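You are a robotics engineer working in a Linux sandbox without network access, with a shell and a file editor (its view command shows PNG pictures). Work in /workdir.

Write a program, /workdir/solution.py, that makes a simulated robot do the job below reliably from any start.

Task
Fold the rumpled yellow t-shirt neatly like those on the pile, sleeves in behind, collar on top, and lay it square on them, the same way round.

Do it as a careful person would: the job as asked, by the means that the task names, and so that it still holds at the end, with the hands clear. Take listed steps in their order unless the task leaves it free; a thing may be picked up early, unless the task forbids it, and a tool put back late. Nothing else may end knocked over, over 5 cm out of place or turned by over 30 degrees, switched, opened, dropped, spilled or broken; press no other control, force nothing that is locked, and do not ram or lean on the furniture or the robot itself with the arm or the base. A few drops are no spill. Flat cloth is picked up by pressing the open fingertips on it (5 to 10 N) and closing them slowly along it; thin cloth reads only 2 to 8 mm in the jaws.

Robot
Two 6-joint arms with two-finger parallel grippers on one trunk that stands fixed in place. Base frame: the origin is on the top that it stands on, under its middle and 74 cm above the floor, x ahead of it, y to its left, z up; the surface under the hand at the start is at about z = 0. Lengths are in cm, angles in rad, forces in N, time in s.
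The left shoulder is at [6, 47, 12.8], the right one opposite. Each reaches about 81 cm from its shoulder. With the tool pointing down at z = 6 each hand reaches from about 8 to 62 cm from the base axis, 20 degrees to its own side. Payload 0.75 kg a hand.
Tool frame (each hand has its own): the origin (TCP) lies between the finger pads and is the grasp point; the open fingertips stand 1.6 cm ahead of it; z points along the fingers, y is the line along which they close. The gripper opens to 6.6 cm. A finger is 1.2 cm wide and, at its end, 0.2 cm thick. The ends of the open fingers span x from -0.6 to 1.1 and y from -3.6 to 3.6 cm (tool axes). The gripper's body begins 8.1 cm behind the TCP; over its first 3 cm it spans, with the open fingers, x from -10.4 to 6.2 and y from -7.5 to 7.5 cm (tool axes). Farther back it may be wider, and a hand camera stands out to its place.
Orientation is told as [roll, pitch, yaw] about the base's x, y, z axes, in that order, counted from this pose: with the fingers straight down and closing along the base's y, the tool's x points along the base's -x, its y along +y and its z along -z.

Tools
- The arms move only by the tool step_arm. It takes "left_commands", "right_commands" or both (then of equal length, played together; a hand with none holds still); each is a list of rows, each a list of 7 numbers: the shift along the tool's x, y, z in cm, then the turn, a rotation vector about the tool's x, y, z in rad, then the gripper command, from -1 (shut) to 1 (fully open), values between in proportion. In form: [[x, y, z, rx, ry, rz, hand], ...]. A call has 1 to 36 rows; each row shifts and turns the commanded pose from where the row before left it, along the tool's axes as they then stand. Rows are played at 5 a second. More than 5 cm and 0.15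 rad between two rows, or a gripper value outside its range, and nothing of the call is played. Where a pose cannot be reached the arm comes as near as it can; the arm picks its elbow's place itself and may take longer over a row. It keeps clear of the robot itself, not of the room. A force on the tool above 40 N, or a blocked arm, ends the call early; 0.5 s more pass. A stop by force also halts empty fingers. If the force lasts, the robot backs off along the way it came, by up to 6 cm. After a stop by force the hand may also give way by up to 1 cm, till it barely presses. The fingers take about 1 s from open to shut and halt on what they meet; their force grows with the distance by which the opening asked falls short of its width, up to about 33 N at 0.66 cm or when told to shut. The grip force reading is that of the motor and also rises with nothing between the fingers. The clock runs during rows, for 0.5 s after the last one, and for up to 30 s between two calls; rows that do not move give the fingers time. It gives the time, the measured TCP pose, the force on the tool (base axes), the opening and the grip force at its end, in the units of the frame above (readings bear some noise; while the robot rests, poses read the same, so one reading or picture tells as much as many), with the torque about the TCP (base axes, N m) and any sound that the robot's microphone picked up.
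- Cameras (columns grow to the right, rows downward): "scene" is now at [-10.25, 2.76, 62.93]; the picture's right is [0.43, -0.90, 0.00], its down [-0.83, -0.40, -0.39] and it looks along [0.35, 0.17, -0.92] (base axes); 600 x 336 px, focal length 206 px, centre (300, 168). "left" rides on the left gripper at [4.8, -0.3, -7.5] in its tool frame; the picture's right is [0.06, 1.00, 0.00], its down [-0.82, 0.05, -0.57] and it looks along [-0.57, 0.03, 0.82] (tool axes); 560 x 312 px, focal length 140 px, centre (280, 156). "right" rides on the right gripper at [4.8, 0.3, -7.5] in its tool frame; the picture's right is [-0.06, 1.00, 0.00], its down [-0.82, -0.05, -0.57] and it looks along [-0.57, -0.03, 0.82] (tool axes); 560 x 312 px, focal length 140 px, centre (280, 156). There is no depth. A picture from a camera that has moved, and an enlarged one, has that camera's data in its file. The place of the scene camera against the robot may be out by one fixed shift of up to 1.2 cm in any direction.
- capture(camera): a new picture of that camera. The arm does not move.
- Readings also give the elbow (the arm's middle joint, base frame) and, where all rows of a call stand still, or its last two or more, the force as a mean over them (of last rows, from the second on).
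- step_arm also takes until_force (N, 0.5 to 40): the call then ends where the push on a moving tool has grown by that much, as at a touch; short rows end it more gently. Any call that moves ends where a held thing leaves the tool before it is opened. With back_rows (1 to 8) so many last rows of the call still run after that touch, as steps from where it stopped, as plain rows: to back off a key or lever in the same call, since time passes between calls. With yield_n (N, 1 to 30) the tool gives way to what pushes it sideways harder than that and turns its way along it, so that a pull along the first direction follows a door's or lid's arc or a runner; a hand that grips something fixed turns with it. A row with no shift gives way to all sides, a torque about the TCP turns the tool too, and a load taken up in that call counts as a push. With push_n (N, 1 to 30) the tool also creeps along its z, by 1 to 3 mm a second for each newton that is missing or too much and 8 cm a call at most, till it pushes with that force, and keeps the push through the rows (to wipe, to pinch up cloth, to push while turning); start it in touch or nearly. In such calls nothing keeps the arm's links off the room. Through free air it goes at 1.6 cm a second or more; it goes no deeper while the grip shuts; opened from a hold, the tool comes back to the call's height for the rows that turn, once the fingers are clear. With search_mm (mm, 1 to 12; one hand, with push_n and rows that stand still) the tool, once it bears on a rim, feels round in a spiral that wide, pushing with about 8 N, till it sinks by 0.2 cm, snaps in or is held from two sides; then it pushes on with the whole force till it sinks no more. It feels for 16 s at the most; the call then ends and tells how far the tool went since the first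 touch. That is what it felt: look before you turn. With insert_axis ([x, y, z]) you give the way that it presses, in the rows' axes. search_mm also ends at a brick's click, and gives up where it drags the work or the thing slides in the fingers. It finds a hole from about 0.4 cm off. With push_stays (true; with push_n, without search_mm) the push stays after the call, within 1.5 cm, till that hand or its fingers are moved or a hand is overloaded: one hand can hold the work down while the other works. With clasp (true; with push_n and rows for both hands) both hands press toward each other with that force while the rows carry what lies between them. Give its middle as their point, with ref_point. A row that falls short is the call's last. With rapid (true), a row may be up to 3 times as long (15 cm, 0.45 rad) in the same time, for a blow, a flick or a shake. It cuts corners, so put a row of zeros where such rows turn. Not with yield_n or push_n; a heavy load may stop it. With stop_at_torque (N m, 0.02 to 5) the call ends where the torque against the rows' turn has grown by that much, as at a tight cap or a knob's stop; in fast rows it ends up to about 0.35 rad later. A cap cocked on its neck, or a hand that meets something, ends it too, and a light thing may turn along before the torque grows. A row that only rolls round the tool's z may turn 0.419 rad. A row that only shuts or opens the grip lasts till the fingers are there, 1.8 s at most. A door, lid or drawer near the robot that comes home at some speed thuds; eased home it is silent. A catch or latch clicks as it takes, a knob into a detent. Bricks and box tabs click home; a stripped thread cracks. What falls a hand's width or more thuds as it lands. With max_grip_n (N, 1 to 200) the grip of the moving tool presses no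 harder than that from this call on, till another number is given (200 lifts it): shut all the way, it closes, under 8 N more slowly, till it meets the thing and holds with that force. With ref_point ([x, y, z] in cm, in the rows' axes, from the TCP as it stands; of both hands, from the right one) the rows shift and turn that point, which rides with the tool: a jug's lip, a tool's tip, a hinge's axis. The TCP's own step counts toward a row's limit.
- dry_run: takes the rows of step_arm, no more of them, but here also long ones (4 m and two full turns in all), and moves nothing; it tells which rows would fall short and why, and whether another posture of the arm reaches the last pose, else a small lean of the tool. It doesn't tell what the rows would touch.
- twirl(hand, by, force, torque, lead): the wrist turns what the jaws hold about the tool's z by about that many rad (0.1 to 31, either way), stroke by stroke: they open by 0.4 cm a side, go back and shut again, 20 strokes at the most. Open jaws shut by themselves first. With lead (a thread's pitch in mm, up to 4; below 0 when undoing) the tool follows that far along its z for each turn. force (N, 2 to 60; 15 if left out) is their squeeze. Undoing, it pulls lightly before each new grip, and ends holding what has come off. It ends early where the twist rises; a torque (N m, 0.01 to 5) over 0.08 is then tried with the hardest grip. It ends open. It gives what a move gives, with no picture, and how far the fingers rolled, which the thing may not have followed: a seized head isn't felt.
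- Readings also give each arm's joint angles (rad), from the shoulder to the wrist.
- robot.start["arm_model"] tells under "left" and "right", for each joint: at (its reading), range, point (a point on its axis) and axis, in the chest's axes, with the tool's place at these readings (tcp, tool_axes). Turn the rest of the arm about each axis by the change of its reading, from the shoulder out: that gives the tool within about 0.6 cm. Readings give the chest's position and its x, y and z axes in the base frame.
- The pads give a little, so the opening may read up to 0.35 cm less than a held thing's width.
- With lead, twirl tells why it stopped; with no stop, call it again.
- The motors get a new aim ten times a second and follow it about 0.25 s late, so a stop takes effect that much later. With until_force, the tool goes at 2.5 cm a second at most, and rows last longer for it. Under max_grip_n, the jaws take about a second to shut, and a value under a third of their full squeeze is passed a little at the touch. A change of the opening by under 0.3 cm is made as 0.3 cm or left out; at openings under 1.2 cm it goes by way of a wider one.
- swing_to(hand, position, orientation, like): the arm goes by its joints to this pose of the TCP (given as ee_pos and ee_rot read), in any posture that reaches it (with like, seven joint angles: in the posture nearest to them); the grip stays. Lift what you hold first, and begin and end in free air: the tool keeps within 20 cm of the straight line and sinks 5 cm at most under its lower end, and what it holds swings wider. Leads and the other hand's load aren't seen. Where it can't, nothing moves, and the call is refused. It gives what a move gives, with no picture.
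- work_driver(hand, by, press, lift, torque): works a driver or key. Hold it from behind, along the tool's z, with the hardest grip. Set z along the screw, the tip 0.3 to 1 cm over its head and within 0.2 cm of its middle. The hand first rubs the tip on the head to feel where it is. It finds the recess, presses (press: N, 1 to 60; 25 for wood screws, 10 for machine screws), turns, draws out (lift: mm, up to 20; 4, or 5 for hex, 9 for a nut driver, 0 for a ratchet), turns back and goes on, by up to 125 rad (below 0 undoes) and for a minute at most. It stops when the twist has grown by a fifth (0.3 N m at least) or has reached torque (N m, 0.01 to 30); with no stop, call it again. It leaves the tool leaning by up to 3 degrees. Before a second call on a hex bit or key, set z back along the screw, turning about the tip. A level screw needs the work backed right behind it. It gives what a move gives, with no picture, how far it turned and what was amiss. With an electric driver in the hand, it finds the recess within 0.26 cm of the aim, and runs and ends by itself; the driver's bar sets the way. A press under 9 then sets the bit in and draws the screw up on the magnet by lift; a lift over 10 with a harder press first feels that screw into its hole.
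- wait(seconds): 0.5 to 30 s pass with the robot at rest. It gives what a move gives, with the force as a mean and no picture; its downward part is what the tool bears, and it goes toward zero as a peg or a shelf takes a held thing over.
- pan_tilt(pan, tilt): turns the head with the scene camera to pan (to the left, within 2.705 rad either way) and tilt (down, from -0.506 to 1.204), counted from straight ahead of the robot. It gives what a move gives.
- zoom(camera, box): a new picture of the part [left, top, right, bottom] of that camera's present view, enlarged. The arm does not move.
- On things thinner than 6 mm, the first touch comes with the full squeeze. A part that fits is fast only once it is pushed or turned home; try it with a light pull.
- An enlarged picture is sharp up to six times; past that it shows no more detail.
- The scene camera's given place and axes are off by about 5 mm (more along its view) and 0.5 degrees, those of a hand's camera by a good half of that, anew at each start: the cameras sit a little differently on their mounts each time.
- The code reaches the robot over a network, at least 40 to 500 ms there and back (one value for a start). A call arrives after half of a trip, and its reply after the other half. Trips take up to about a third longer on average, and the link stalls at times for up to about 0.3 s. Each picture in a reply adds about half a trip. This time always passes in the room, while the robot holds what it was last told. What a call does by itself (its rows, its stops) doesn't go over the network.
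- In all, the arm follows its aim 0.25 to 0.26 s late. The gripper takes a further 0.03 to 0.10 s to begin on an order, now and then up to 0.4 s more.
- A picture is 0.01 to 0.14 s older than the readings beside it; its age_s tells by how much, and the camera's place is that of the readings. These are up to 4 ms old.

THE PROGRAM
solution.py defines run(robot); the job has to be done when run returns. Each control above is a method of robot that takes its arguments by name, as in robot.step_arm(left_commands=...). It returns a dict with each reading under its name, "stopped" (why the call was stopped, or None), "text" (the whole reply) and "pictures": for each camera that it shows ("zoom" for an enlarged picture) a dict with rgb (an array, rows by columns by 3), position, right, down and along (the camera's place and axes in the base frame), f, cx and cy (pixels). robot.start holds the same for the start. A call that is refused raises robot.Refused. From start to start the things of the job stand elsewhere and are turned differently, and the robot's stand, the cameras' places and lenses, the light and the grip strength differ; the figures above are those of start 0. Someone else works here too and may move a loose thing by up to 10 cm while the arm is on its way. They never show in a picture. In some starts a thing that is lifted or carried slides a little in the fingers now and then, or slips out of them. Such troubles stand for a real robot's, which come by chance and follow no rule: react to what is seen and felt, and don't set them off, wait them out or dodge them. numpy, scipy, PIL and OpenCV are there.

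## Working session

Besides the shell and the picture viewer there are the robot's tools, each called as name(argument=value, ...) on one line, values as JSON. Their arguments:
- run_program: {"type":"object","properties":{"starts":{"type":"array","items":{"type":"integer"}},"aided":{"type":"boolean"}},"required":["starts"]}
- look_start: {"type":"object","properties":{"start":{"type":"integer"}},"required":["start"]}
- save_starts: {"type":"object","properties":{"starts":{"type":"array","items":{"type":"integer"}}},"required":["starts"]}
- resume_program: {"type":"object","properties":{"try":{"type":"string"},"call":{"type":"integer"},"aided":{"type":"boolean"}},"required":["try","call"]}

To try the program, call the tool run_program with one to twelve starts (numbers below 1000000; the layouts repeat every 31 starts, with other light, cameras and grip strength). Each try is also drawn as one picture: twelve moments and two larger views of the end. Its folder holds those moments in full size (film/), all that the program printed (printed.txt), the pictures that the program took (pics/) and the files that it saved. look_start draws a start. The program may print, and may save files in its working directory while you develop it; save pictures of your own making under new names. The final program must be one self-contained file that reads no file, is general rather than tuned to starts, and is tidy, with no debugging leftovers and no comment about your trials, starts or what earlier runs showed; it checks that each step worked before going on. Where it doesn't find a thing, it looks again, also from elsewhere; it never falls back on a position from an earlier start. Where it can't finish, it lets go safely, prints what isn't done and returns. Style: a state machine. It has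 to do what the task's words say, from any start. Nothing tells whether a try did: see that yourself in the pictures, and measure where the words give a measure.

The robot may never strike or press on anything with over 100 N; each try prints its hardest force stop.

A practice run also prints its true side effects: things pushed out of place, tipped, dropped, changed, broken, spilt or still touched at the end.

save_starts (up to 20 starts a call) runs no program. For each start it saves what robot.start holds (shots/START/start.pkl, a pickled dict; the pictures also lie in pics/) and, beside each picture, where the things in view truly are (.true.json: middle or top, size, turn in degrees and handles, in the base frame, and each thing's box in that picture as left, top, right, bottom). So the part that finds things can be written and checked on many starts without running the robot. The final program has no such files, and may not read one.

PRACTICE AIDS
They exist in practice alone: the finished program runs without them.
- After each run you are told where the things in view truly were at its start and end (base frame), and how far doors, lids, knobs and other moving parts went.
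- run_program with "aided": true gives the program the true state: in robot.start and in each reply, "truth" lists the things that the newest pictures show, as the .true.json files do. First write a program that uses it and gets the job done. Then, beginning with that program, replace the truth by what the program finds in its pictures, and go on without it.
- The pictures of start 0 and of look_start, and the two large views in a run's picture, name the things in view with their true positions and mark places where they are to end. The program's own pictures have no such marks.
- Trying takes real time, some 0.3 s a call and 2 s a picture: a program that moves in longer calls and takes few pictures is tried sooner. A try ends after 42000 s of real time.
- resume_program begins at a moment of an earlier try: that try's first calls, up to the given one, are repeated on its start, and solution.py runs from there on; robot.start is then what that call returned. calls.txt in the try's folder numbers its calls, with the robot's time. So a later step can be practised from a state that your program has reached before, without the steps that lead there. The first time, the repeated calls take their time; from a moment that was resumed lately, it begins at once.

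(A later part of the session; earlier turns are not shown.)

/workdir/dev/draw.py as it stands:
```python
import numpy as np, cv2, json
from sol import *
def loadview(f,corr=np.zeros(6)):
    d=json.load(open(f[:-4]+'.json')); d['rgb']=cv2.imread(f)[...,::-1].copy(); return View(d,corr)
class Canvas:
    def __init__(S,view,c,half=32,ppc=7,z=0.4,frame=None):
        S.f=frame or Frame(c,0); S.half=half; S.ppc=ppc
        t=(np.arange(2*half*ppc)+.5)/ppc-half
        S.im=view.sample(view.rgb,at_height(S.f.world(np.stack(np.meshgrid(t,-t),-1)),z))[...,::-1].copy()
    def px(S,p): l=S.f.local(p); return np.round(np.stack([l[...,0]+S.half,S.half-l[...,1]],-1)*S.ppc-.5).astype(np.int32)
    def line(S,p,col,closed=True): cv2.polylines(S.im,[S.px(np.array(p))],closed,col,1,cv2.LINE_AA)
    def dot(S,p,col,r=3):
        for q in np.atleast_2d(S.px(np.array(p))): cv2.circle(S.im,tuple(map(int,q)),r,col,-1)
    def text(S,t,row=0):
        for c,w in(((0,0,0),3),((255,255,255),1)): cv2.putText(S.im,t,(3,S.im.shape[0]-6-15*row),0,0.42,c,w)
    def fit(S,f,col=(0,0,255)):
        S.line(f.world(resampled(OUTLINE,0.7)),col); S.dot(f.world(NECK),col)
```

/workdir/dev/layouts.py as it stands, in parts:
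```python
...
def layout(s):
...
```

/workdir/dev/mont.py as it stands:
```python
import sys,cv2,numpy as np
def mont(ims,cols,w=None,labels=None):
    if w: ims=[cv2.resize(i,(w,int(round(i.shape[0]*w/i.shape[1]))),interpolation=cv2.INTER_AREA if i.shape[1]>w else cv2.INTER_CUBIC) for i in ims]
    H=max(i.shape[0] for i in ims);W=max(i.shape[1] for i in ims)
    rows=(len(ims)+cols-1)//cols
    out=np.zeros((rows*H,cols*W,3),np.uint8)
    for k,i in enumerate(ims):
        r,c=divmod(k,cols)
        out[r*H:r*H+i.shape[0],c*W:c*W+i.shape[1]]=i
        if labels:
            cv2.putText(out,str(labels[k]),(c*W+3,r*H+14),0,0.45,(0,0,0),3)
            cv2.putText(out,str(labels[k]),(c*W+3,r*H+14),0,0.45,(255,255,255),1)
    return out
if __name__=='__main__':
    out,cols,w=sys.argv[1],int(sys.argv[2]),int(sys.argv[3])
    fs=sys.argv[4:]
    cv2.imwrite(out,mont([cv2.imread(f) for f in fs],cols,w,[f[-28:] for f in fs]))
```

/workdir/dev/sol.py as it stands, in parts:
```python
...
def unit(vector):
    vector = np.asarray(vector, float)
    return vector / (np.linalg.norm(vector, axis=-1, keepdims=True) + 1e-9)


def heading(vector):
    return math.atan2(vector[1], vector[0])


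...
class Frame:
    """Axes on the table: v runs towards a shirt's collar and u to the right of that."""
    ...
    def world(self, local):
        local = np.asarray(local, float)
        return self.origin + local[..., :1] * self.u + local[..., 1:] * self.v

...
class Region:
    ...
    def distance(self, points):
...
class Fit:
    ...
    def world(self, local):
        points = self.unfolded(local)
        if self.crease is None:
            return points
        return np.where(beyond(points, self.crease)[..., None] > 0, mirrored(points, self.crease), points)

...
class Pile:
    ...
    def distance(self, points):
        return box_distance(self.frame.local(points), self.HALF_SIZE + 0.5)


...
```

View /workdir/view/b.png

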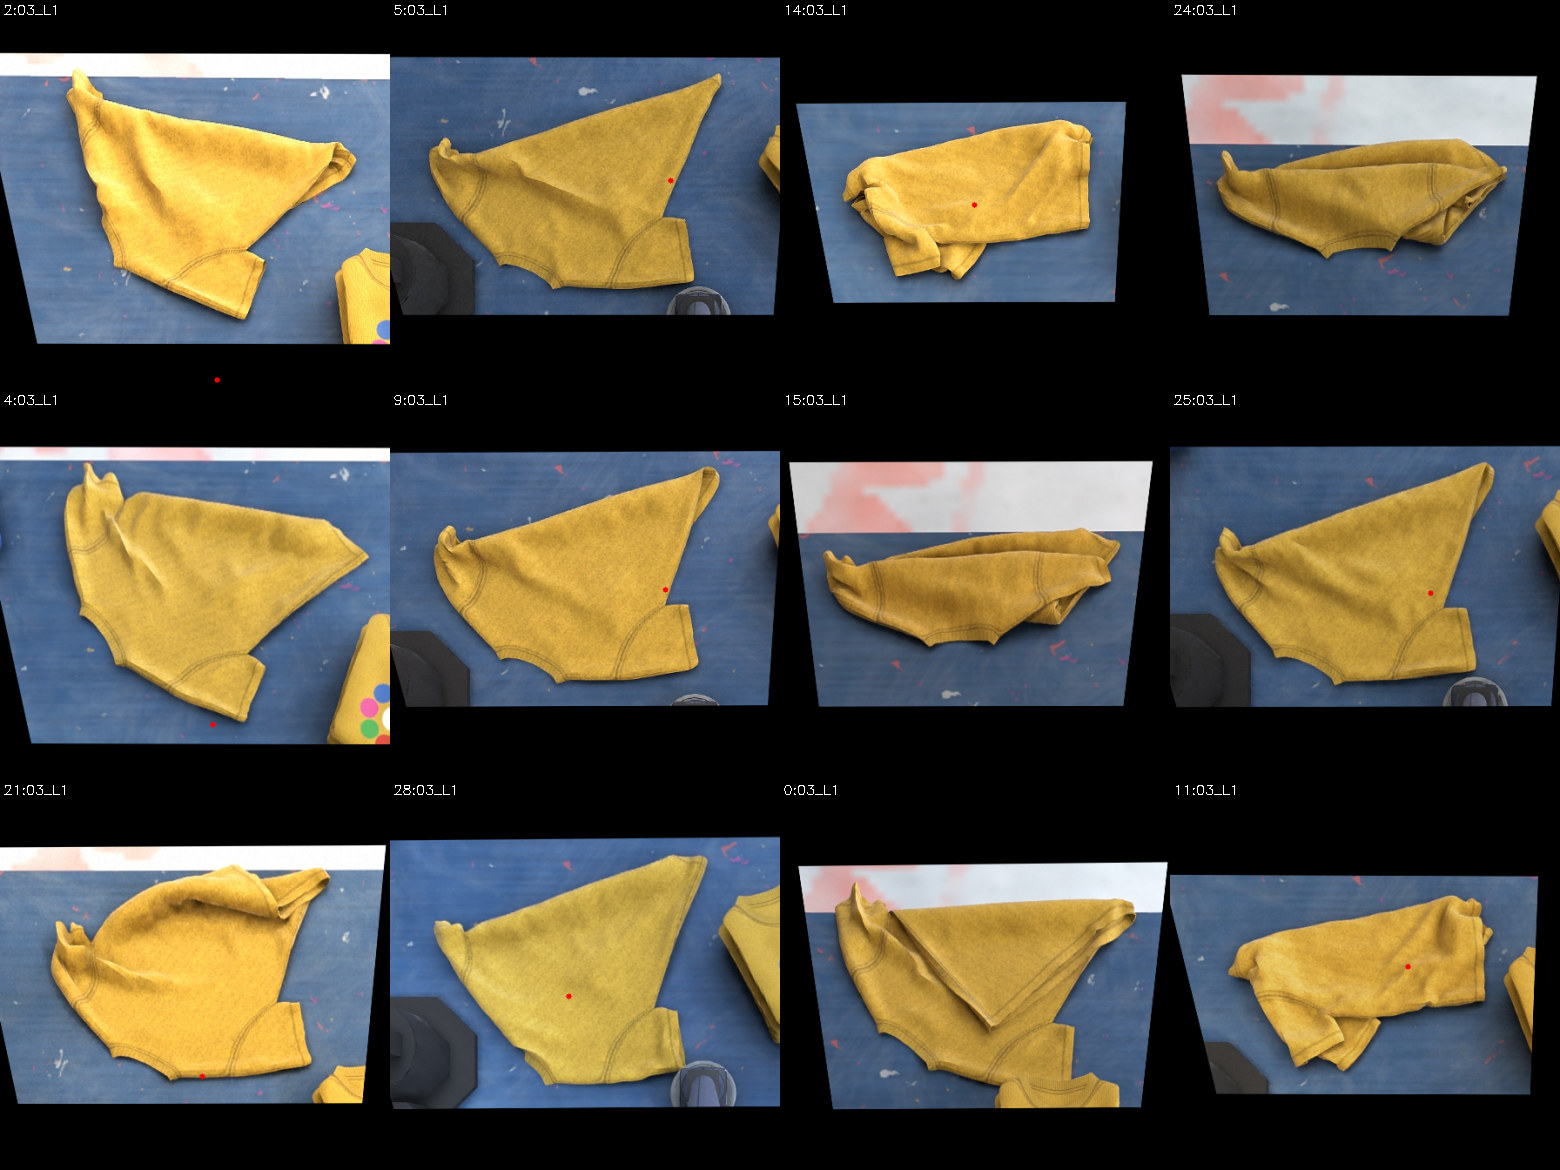

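View /workdir/view/a.png

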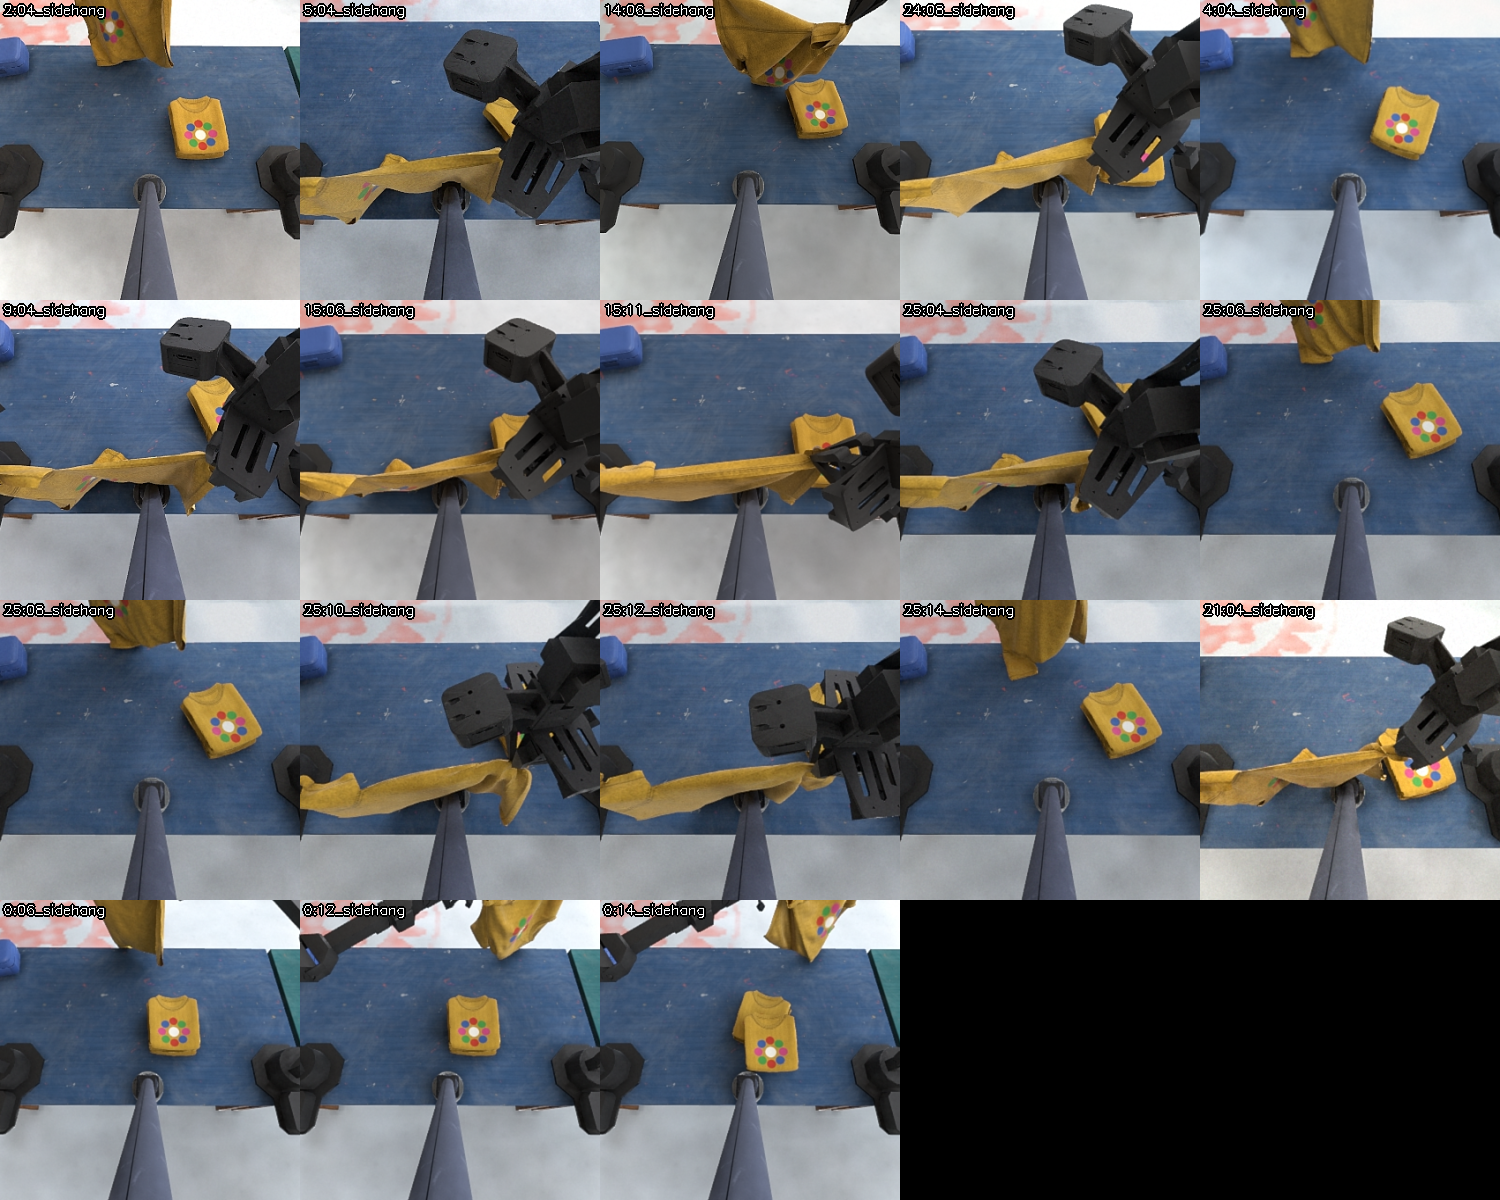

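View /workdir/start0/pics/000_scene.png

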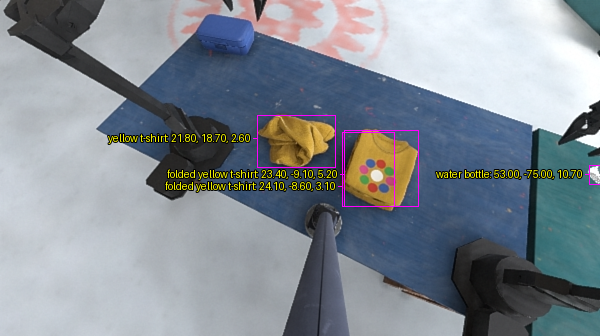

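```bash
cd /workdir; grep -h "pinch " runs/010_start*/log.txt | python -c "
import sys,re,collections
D=collections.defaultdict(list)
for l in sys.stdin:
    m=re.search(r'pinch (\S+)',l)
    if m: D[m[1].rstrip('-1')]+=[float(x) for x in re.findall(r'w=([\d.]+)',l)]
for k,v in D.items(): print(k,sorted(v))
"; cat runs/010_start5/log.txt | cut -c1-260 | head -70
```

```text
tip [0.27, 0.3, 0.32, 0.32, 0.33, 0.34, 0.35, 0.35, 0.36, 0.37, 0.38, 0.4, 0.4, 0.42, 0.42, 0.42, 0.45, 0.47, 0.47, 0.47]
low [0.2, 0.24, 0.25, 0.26, 0.27, 0.28, 0.29, 0.3, 0.31, 0.32, 0.33, 0.35, 0.36, 0.36, 0.4, 0.42, 0.46, 0.46, 0.79, 0.83]
side [0.24, 0.26, 0.27, 0.29, 0.29, 0.3, 0.3, 0.3, 0.32, 0.32, 0.32, 0.32, 0.33, 0.33, 0.33, 0.33, 0.34, 0.35, 0.36, 0.37, 0.37, 0.37, 0.37, 0.38, 0.38, 0.39, 0.4, 0.4, 0.4, 0.41, 0.41, 0.41, 0.41, 0.42, 0.59, 0.63]
hem [0.19, 0.24, 0.29, 0.29, 0.29, 0.3, 0.3, 0.3, 0.31, 0.32, 0.32, 0.32, 0.33, 0.34, 0.35, 0.35, 0.36, 0.37, 0.37, 0.38, 0.4, 0.42, 0.43, 0.43, 0.46, 0.78]
'+tag,list(poses)); []
h [0.19, 0.3, 0.32, 0.32, 0.35, 0.9]
s [0.23, 0.32, 0.32, 0.36, 0.38, 0.38]
packet [0.12, 0.38, 0.63, 0.76]
half [0.42, 0.49]
was []
cal 4 [-0.5  0.1  0.8] 0.21100571358015938 [np.float64(-0.4628984149928644), np.float64(0.08005631083133387), np.float64(0.7901875983493687), np.float64(5.6405246315826615e-05), np.float64(-0.0019922447870720206), np.float64(0.0007542868415061692)]
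[13] 12s look L0 area=353 ([[14.5, 18.4, 0.1], [13.2, 25.0, 0.1], [12.4, 29.1, 0.5], [16.8, 10.5, 0.1]], [16.9, 30.5, 0.1], 0.24, 7.3)
   hems [50.3]
   trail [0.7, 6.4] [50.7 34.2] 45.0
   plan tip cost 0.3 {'left': [(-62, 0), (-64, 84), (-41, 36)]}
[16] 26s/331 pinch tip | l [18.   9.2  0.5] e=[ 0.3 -0.2  0.6] w=0.38
[17] 30s/418 up | l [11.7 -5.2 52.7] e=[-0.  -0.5 -0.8] w=0.38 q=[ 1.8  0.1  0.9 -1.1  1.1  0.7] F=[ 2.4  7.9 -7.9]
[20] 35s look trail area=742 ([[32.6, 16.1, 0.4], [20.8, 2.1, 1.2], [15.2, 11.2, 0.9], [52.0, 34.8, 4.2]], [32.7, 27.2, 0.2], 0.45, 8.1)
   d 45.4686958233611
   plan low cost 0.4 {'left': [(-41, 36), (-26, 24), (-27, 12)], 'right': [(52, 0), (98, 0), (83, 0)]}
[26] 55s/1009 pinch low | r [23.4  4.4  0.1] e=[ 0.6 -0.   0.6] w=0.28
[27] 60s/1168 hang | l [-7.3 31.  32.2] e=[ 0.3 -0.3 -0.3] w=0.38 q=[ 2.7 -0.4  1.7 -0.5  2.   2.1] F=[ 4.  -1.1 -4.1] | r [  4.  -12.2  31.4] e=[-0.1  0.4 -1.1] w=0.24 q=[ 1.6  0.1  1.2 -0.   2.  -0.1] F=[-0.8  9.7  3.8]
[33] 70s look L1 area=996 ([[18.2, 13.3, 0.2], [39.7, -3.6, 0.6], [6.6, 1.9, 0.7], [27.5, 43.8, 0.5]], [8.5, 27.5, 0.2], 0.66, 3.5)
   hems [14.6, 18.6, 31.4]
   fits [(False, 0.47), (False, 0.47), (False, 1.24), (True, 2.17), (False, 1.93)]
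   side [28.1, 37.0, 1.3, 1.8]
   plan side cost 0.7 {'right': [(114, 0), (53, 12), (54, 12)], 'left': [(-111, 10), (-136, 12), (-104, 12)]}
[36] 88s/1502 pinch side | r [38.8 -1.6  0.1] e=[ 0.4 -0.1  0.6] w=0.32 | l [8.6 2.3 0.6] e=[ 0.6 -0.2  0.6] w=0.38
[37] 93s/1601 hang | l [-4.9 23.7 34.4] e=[ 0.  -0.5 -0.1] w=0.38 q=[ 2.  -0.4  1.5 -0.   1.8 -0.3] F=[-1.5 -6.2  4.1] | r [ 0.5 -8.  33.7] e=[-0.2 -0.2 -0.8] w=0.32 q=[ 1.8  0.1  1.  -0.2  1.9  0.8] F=[ 2.7 -5.  -6.9]
[44] 103s look L2 area=1276 ([[16.4, -9.4, 0.2], [44.3, -1.0, 1.3], [32.7, 28.9, 1.7], [13.3, 19.1, 0.2]], [13.8, 31.7, 0.2], 0.83, 3.0)
   hems [np.float64(-3.8), np.float64(9.3), np.float64(16.9)]
   hem print 52.583333333333336 w 30.138466329984 frame 2.1 [47.8  5.6] -10.0 [(1.9, True), (22.0, False)]
   plan hem cost 1.9 {'left': [(13, 10), (-96, 24), (-88, 12)], 'right': [(27, 15), (-42, 48), (-30, 12)]}
[47] 118s/1947 pinch hem | l [18.7 -7.4  0.5] e=[0.4 0.  0.6] w=0.35 | r [43.3  1.3  0.3] e=[0.2 0.1 0.6] w=0.42
[48] 124s/2064 hang | l [ 3.6 26.4 43.6] e=[-0.2 -0.3  0.1] w=0.32 q=[ 1.8 -0.5  1.3 -0.1  2.   0.1] F=[-3.1 -4.5  5. ] | r [-0.7  0.8 42.1] e=[ 0.1  0.  -1.4] w=0.38 q=[ 1.8  0.   1.1 -0.2  1.3  2.5] F=[ 2.8 -6.5 -7.7]
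[49] 128s/2150 laid | l [49.7 18.4  1.7] e=[-0.4 -0.2  0.2] w=0.32 q=[ 0.5  0.6  1.3  0.2  1.1 -1.1] F=[-9.4  3.1  0.6] | r [45.3 -7.5  1. ] e=[-0.3 -0.1 -0.5] w=0.38 q=[0.7 0.8 1.1 0.2 1.2 1.2] F=[-9.3 -5.6  0.7]
[51] 128s look laid area=1190 ([[48.3, 20.1, 1.4], [45.0, -7.3, 0.4], [18.5, -4.7, 0.1], [22.9, 25.7, 0.1]], [9.6, 12.2, 0.2], 0.75, 3.4)
   edges 2:-13.5,16.9 10:-14.3,15.7 18:-14.6,14.7 24:-18.2,15.9 30:-18.7,16.6 36:-15.8,11.6 40:-7.9,8.4 v [ 0.7 41.5]
   body 0.42 [-3. -7. -2.] sleeves [16.7 18.8] print 0.0 hands [array([12.2,  2. ]), array([-14. ,   2.5])]
[52] 134s/2281 hang | l [ 1.5 26.7 43.5] e=[-0.4 -0.4 -0. ] w=0.32 q=[ 2.  -0.5  1.3 -0.2  2.   0.5] F=[-1.  -5.1  5.8] | r [-2.5  1.2 41.9] e=[ 0.2  0.1 -1.6] w=0.38 q=[1.7 0.  1.  0.2 1.3 1.8] F=[ 2.4 -0.9 -3.9]
[53] 138s/2353 laid | l [49.5 18.1  1.7] e=[-0.7 -0.5  0.2] w=0.32 q=[ 0.5  0.6  1.4  0.2  1.  -0.7] F=[-9.6  2.7  0.8] | r [45.3 -7.4  1. ] e=[-0.3  0.  -0.5] w=0.38 q=[0.7 0.9 0.9 0.2 1.4 0.6] F=[-9.1 -5.4  0.7]
[55] 138s look laid area=1171 ([[47.5, 19.2, 1.3], [45.1, -7.2, 0.4], [18.2, -3.6, 0.1], [23.7, 27.4, 0.2]], [9.9, 12.9, 0.2], 0.75, 3.4)
   edges 2:-13.8,15.8 10:-14.0,15.2 18:-14.3,14.5 24:-17.7,15.3 30:-18.1,17.6 36:-15.3,12.1 40:-6.9,8.4 v [ 0.6 41.2]
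   body 0.41 [-6. -7. -1.] sleeves [17.7 19.5] print 0.0 hands [array([12.2,  2.5]), array([-13.6,   2.2])]
[60] 145s look flat area=1181 ([[48.2, 19.5, 2.2], [44.0, -8.5, 2.3], [18.2, -3.6, 0.1], [23.7, 27.4, 0.1]], [9.9, 12.9, 0.2], 0.76, 3.4)
   edges 2:-15.0,15.8 10:-14.3,14.8 18:-14.5,14.0 24:-18.7,15.3 30:-18.5,16.2 36:-14.7,11.3 40:-5.9,7.2 v [ 0.1 40.6]
   plan s1 cost 0.2 {'left': [(-13, 0), (-12, 0)]}
[66] 163s/2781 pinch s1 | l [23.4 24.3  0.4] e=[ 0.6 -0.4  0.6] w=0.38
   flap s1 g=1 W=9.3 rise=0.8 brush=3 edge=[15.4 30.1] put=[ 7. 30.] z=1.6
[73] 173s look s1 area=1114 ([[48.3, 20.3, 2.4], [44.4, -7.9, 3.0], [18.2, -3.6, 0.1], [21.4, 21.1, 3.3]], [9.4, 14.5, 0.2], 0.72, 4.3)
   edges 2:-14.7,16.7 10:-13.9,14.5 18:-13.8,12.4 24:-17.7,13.4 30:-17.8,12.3 36:-14.4,9.6 40:-7.0,8.4 v [ 0.5 41.4]
   plan h1 cost 0.0 {'left': [(-11, 0), (-11, 0)]}
[76] 186s/3131 pinch h1 | l [50.  20.6  0.4] e=[ 0.5 -0.2  0.6] w=0.35
   flap h1 g=1 W=8.2 rise=0.8 brush=3 edge=[16.2  2.6] put=[4.1 2.5] z=1.5
[83] 200s look h1 area=1045 ([[46.4, 8.2, 1.2], [44.6, -7.3, 2.8], [18.2, -3.6, 0.1], [21.6, 21.4, 3.2]], [9.4, 14.5, 0.2], 0.68, 4.4)
   edges 2:-14.8,9.1 10:-14.0,10.1 18:-13.8,11.9 24:-17.7,14.1 30:-17.8,12.5 36:-14.7,9.7 40:-7.0,8.5 v [ 0.3 41.4]
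   plan s-1 cost 0.3 {'left': [(-13, 0), (-17, 0)]}
[86] 214s/3573 pinch s-1 | l [17.4 -5.6  0.6] e=[ 0.7 -0.   0.6] w=0.38
   flap s-1 g=-1 W=9.3 rise=1.0 brush=0 edge=[-17.7  30. ] put=[-4.7 29.7] z=1.5
[92] 223s look s-1 area=877 ([[46.4, 8.2, 1.2], [46.1, -6.3, 2.3], [19.6, 4.6, 1.3], [21.6, 21.4, 3.2]], [9.7, 13.9, 0.2], 0.57, 4.4)
   edges 2:-14.6,9.1 10:-12.0,10.1 18:-9.9,11.9 24:-9.7,13.9 30:-9.5,12.5 36:-9.1,9.6 40:-6.4,8.2 v [ 0.1 41.1]
   plan h-1 cost 0.4 {'right': [(-9, 0), (-5, 24)]}
[95] 231s/3791 pinch h-1 | r [45.1 -6.6  0.2] e=[ 0.4 -0.1  0.6] w=0.32
   flap h-1 g=-1 W=8.2 rise=1.0 brush=0 edge=[-14.3   2.5] put=[-6.3  2.4] z=1.4
[102] 241s look h-1 area=839 ([[46.5, 7.7, 1.1], [46.8, 0.2, 3.7], [19.7, 4.4, 1.4], [21.8, 21.2, 3.2]], [9.7, 13.9, 0.2], 0.55, 4.6)
   edges 2:-9.8,8.7 10:-10.6,9.7 18:-10.5,11.6 24:-9.8,14.0 30:-9.5,12.3 36:-9.0,9.5 40:-6.4,8.0 v [-0.2 41. ]
   plan half cost 1.2 {'left': [(-99, 35), (-97, 36)], 'right': [(78, 35), (76, 36)]}
[105] 252s/4115 pinch half | l [49.5 11.2  0.9] e=[ 0.4 -0.3  0.6] w=0.49 | r [47.6  0.   0.4] e=[ 0.5 -0.4  0.6] w=0.42
[107] 257s/4250 halved | l [21.7 17.1  2. ] e=[ 0.7 -0.6 -0.1] w=0.49 | r [19.2  3.3  1.8] e=[ 0.7 -0.9 -0.7] w=0.42
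[112] 264s look packet area=491 ([[18.4, 13.7, 1.3], [17.0, 5.0, 3.2], [20.5, 4.2, 0.9], [23.2, 21.2, 2.6]], [11.5, 14.2, 0.2], 0.32, 4.9)
   edges 18:-10.9,11.8 24:-10.0,13.4 30:-9.3,10.6 36:-8.5,8.7 40:-3.5,-1.0 v [15.3 39.3]
   packet 15.300474327487494 39.26586998414419 1.2244920503774388 11.759195194437218
   plan packet cost 1.3 {'left': [(-100, 25), (-99, 24), (-61, 48), (-68, 36)], 'right': [(82, 25), (75, 24), (112, 24), (108, 24)]}
[115] 278s/4572 pinch packet | l [34.7 17.9  0.6] e=[ 0.5 -0.4  0.6] w=0.38 | r [31.   2.   0.9] e=[ 0.2 -0.3  0.6] w=0.63
[116] 282s/4668 lifted | l [19.  21.4 21.7] e=[ 0.5 -0.3 -0.2] w=0.35 q=[ 0.9 -0.5  2.1  0.2  1.2 -0.8] F=[ 3.3 -3.2  2.4] | r [15.4  3.2 19.9] e=[ 0.2 -0.5 -2.1] w=0.49 q=[1.4 0.3 1.3 0.1 1.2 0. ] F=[ 1.3  0.2 -3.9]
[117] 286s/4749 above | l [29.8 -6.6 31. ] e=[ 0.4 -0.1 -0.9] w=0.35 q=[ 1.   0.4  1.   0.4  1.1 -0.1] F=[-4.9 10.9 -6.3] | r [ 39.2 -22.2  31.6] e=[-0.2 -0.3 -0.3] w=0.49 q=[ 0.4  0.2  1.   0.4  1.9 -1.4] F=[-8.6 -2.8 -6.6]
[124] 296s/4935 onpile | l [  8.2 -20.3   8. ] e=[ 1.   0.  -1.3] w=0.35 q=[ 1.6  0.8  0.8 -0.3  0.9  0.5] F=[ 1.4 15.1 -1.2] | r [ 18.4 -35.8   8.2] e=[ 0.5 -0.6 -0.1] w=0.49 q=[ 0.2 -0.6  2.6  0.4  1.2 -1.9] F=[ 5.  -0.5  1. ]
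END {'name': 'yellow t-shirt', 'centre': [20.8, -24.6, 6.9], 'corners': [[37.5, -21.6, 5.5], [25.0, -9.5, 5.7], [7.8, -20.2, 6.7], [19.2, -39.0, 6.7]], 'top_z': 10.8, 'own_corners': [[19.3, -14.7, 7.8], [27.0, -30.5, 5.4], [29.0, -30.1, 5.8], [17.6, -13.5, 0.1
 [ 9.6 -0.6]
 [10.4  1.3]
```

```bash
cd /workdir; cat > dev/t_collar.py <<'EOF'
import sys,pickle,time; sys.path.insert(0,'/workdir/dev')
from draw import *
from mont import mont
HALF_TOP=np.array([(0,-.3),(1,-.23),(2,-.11),(3,.1),(4,.39),(4.5,.64),(5,.98),(5.5,.93),(6,.54),(6.5,.06),(7,-.19),(8,-.66),(9,-1.12),(10,-1.53)])
TOP=np.vstack([HALF_TOP[:0:-1]*(-1,1),HALF_TOP])
def likely_collars(sil,count=3):
    o=sil.outline; n=len(o); cands=[]
    a,b=np.roll(o,21,0),np.roll(o,-21,0)
    across=unit(b-a); up=np.stack([-across[:,1],across[:,0]],-1)
    up*=np.sign(np.median(sil.distance(o+up)))
    across=np.stack([up[:,1],-up[:,0]],-1)
    origins=(a+b)/2-0.95*up
    pts=origins[:,None]+TOP[:,:1]*across[:,None]+TOP[:,1:]*up[:,None]
    e=np.sqrt((sil.distance(pts)**2).mean(1))
    dips=[k for k in np.argsort(e) if e[k]<=np.roll(e,10-k)[:21].min()][:count]
    out=[]
    for k in dips:
        def res(x):
            F=Frame(x[:2],x[2]/8); p=TOP*(1+x[3]/10,1); p[:,1]-=np.maximum(p[:,0]-6,0)*x[4]/4+np.maximum(-p[:,0]-6,0)*x[5]/4
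            return np.concatenate([sil.distance(F.world(p)),0.8*x[3:4],0.7*x[4:]])
        r=least_squares(res,[*origins[k],8*heading(up[k]),0,0,0],diff_step=None,max_nfev=15)
        out.append((float(np.sqrt((r.fun**2).sum()/len(TOP))),Frame(r.x[:2],r.x[2]/8),r.x[3:]))
    return sorted(out,key=lambda t:t[0])
if __name__=='__main__':
    ims=[];lab=[]
    for st in('010','007'):
        for name,s,t,pile in pickle.load(open(f'dev/set{st}.pkl','rb')):
            t0=time.time(); C=likely_collars(s.silhouette); dt=time.time()-t0
            d=[np.linalg.norm(F.origin-np.array(t[1][:2])) for _,F,_ in C] if t else [99]*3
            print(name,' '.join(f"{'*' if dd<2 else ' '}{e:.2f}" for (e,F,x),dd in zip(C,d)),np.round(C[0][2],1),f'{dt:.2f}')
EOF
python dev/t_collar.py > /tmp/o.txt; wc -l /tmp/o.txt; python - <<'EOF'
import re
T=[];Fa=[]
for l in open('/tmp/o.txt'):
    for m in re.finditer(r'([* ])(\d\.\d\d)(?= )',l.split('[')[0]):
        (T if m[1]=='*' else Fa).append((float(m[2]),l.split()[0]))
print('true',sorted(T)); print('false',sorted(Fa)[:25])
EOF
```

```text
126 /tmp/o.txt
true [(0.03, '007:44L5'), (0.05, '007:44L4'), (0.05, '010:0L6'), (0.05, '010:25L1'), (0.05, '010:25L2'), (0.06, '010:15L3'), (0.06, '010:24L3'), (0.06, '010:24L4'), (0.06, '010:5L2'), (0.06, '010:9L1'), (0.07, '007:12L4'), (0.07, '007:43L2'), (0.07, '007:44L3'), (0.07, '010:21L2'), (0.07, '010:4h-1'), (0.07, '010:9L2'), (0.08, '010:0L4'), (0.08, '010:0L5'), (0.08, '010:14L2'), (0.08, '010:25L5'), (0.08, '010:25L6'), (0.09, '010:0L1'), (0.09, '010:2flat'), (0.1, '010:15h-1'), (0.11, '010:15L2'), (0.11, '010:4L2'), (0.11, '010:5L1'), (0.12, '007:12L3'), (0.12, '007:16L5'), (0.12, '007:44L2'), (0.12, '010:21L1'), (0.13, '007:14L3'), (0.13, '010:15L5'), (0.13, '010:4L1'), (0.15, '010:11flat'),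 (0.16, '007:13L4'), (0.16, '007:2L3'), (0.16, '010:4s-1'), (0.17, '007:16L3'), (0.18, '010:25L3'), (0.19, '007:12L5'), (0.2, '007:13L5'), (0.2, '007:19L2'), (0.21, '010:15L1'), (0.21, '010:24L1'), (0.22, '007:43L4'), (0.22, '010:2L3'), (0.23, '007:43L5'), (0.25, '007:17L3'), (0.26, '010:21L3'), (0.27, '010:9L3'), (0.28, '010:15L4'), (0.28, '010:25L4'), (0.3, '007:16L4'), (0.31, '007:17L2'), (0.32, '010:5flat'), (0.36, '007:5L5'), (0.36, '010:5s-1'), (0.37, '007:14L2'), (0.38, '010:5h-1'), (0.4, '010:28L1'), (0.42, '010:28L2'), (0.42, '010:28L5'), (0.44, '010:28L6'), (0.48, '010:2L2'), (0.58, '007:14L5'), (0.58, '010:2L1')]
false [(0.22, '007:19L2'), (0.22, '010:15L3'), (0.23, '007:43L4'), (0.24, '010:25L3'), (0.25, '007:16L4'), (0.25, '010:15L1'), (0.26, '007:13L5'), (0.27, '010:15L1'), (0.27, '010:2L1'), (0.28, '007:16L3'), (0.29, '007:12L3'), (0.29, '007:13L4'), (0.29, '007:43L0'), (0.29, '007:44L4'), (0.3, '007:12L0'), (0.3, '007:12L5'), (0.3, '007:19L0'), (0.3, '007:2L0'), (0.3, '007:2L3'), (0.3, '007:44L5'), (0.3, '007:5L0'), (0.3, '010:25L5'), (0.3, '010:5L0'), (0.3, '010:9L0'), (0.3, '010:9L3')]
```

```bash
cd /workdir; cat > /tmp/c2.py <<'EOF'
import sys; sys.path.insert(0,'/workdir/dev')
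from t_collar import *
ims=[];lab=[]
for st in('010','007'):
    for name,s,t,pile in pickle.load(open(f'dev/set{st}.pkl','rb')):
        if 'L' not in name or not t: continue
        C=likely_collars(s.silhouette)
        for e,F,x in C:
            tr=np.linalg.norm(F.origin-np.array(t[1][:2]))<2
            if (tr and e>.17) or (not tr and e<.27):
                c=Canvas(s.view,None,22,5,.5,Frame(F.world((0,-12)),F.angle)); c.dot(F.world(TOP),(0,0,255),1); ims.append(c.im); lab.append(f"{name}{'*' if tr else ' '}{e:.2f}")
cv2.imwrite('view/a.png',mont(ims,7,None,lab))
EOF
python /tmp/c2.py
```

```text
(no output)
```

View /workdir/view/a.png

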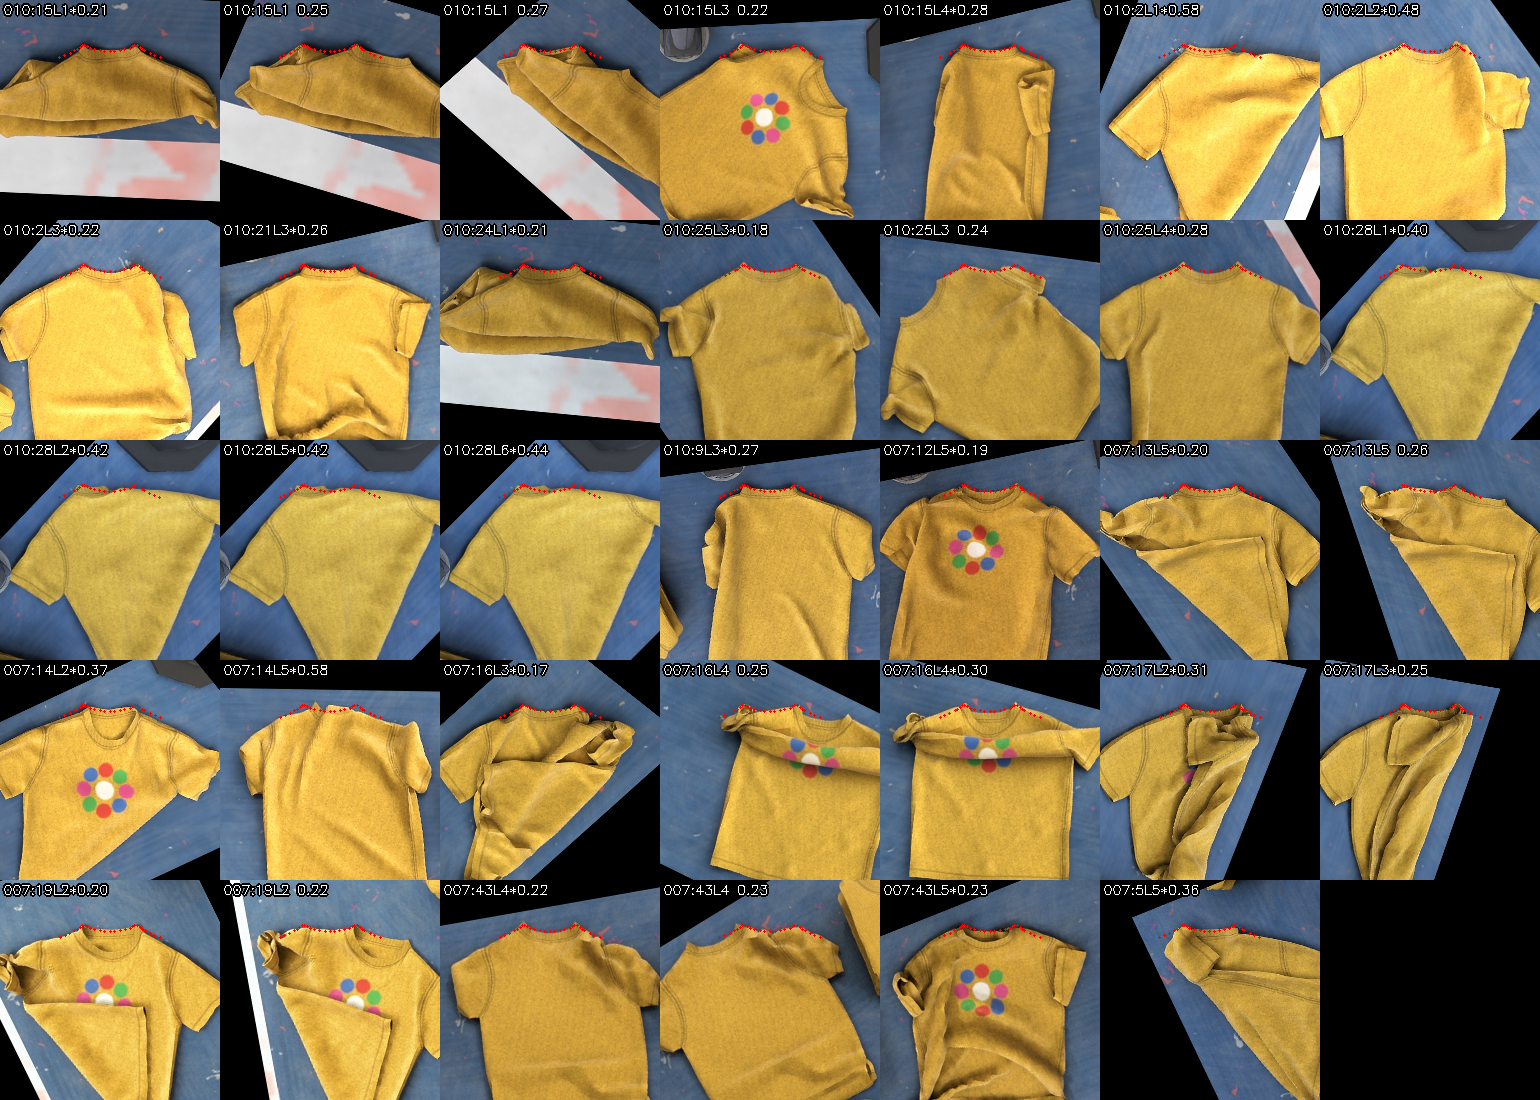

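```bash
cd /workdir; python - <<'EOF'
import sys,json; sys.path.insert(0,'/workdir/dev')
from layouts import *
for s in range(31):
    (pc,yaw),far,box=layout(s)
    T=[th for c in('scene',) for th in json.load(open(f'/workdir/shots/{s}/pics/000_{c}.true.json'))['things'] if th['name']=='yellow t-shirt']
    print(s,'pile',pc,'collar dir',round((yaw+90+180)%360-180),'far',far,'box',None if box is None else box.round(),'heap',T[0]['centre'][:2] if T else None)
EOF
```

```text
0 pile [23.4, -9.1] collar dir -1 far 65 box [53. 67.] heap [21.8, 18.7]
1 pile [11.2, 22.4] collar dir -164 far 35 box None heap [17.4, -13.9]
2 pile [22.8, -16.9] collar dir 4 far 65 box [53. 62.] heap [17.7, 20.9]
3 pile [13.4, 23.1] collar dir -180 far 40 box None heap [20.1, -18.6]
4 pile [23.5, -18.7] collar dir -22 far 65 box [53. 57.] heap [19.5, 13.5]
5 pile [22.7, -22.1] collar dir 32 far 65 box [53. 67.] heap [13.0, 19.6]
6 pile [23.8, -20.0] collar dir -27 far 65 box [53. 62.] heap [22.7, 17.5]
7 pile [10.9, -20.9] collar dir -32 far 60 box [48. 67.] heap [12.4, 14.7]
8 pile [23.0, -24.3] collar dir -24 far 60 box [48. 57.] heap [10.9, 16.4]
9 pile [26.7, -23.2] collar dir 17 far 65 box [53. 62.] heap [12.2, 20.8]
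10 pile [20.1, 16.8] collar dir -154 far 40 box None heap [17.9, -22.4]
11 pile [19.9, -13.5] collar dir 17 far 65 box [53. 62.] heap [22.9, 12.5]
12 pile [30.0, -26.0] collar dir -12 far 65 box [53. 62.] heap [17.2, 20.6]
13 pile [28.6, -32.8] collar dir 33 far 65 box [53. 52.] heap [24.5, 3.7]
14 pile [29.6, -24.9] collar dir 8 far 65 box [53. 52.] heap [18.6, 8.4]
15 pile [14.0, -22.6] collar dir 2 far 65 box [53. 52.] heap [18.9, 8.7]
16 pile [29.3, -32.1] collar dir -19 far 65 box [53. 57.] heap [16.3, 6.2]
17 pile [28.7, -29.3] collar dir -30 far 65 box [53. 52.] heap [21.6, 4.9]
18 pile [2.0, 21.5] collar dir 165 far 35 box None heap [13.4, -14.2]
19 pile [5.6, -21.7] collar dir -6 far 55 box [43. 62.] heap [3.5, 21.2]
20 pile [26.3, -25.1] collar dir -25 far 65 box [53. 52.] heap [18.8, 11.4]
21 pile [10.8, -20.8] collar dir 16 far 55 box [43. 67.] heap [2.4, 16.9]
22 pile [18.1, -24.2] collar dir -18 far 60 box [48. 57.] heap [15.9, 11.1]
23 pile [23.3, 7.8] collar dir 179 far 40 box None heap [20.3, -19.2]
24 pile [13.9, -23.2] collar dir -2 far 65 box [53. 62.] heap [18.5, 20.9]
25 pile [24.6, -21.5] collar dir 22 far 60 box [48. 57.] heap [7.6, 15.0]
26 pile [10.7, -20.7] collar dir 30 far 60 box [48. 57.] heap [10.3, 15.9]
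27 pile [17.5, -22.7] collar dir -7 far 65 box [53. 52.] heap [16.4, 12.3]
28 pile [21.9, -14.8] collar dir 25 far 60 box [48. 62.] heap [12.3, 13.6]
29 pile [6.2, -21.8] collar dir 1 far 60 box [48. 57.] heap [10.1, 14.0]
30 pile [20.6, -18.9] collar dir -30 far 60 box [48. 62.] heap [12.1, 11.6]
```

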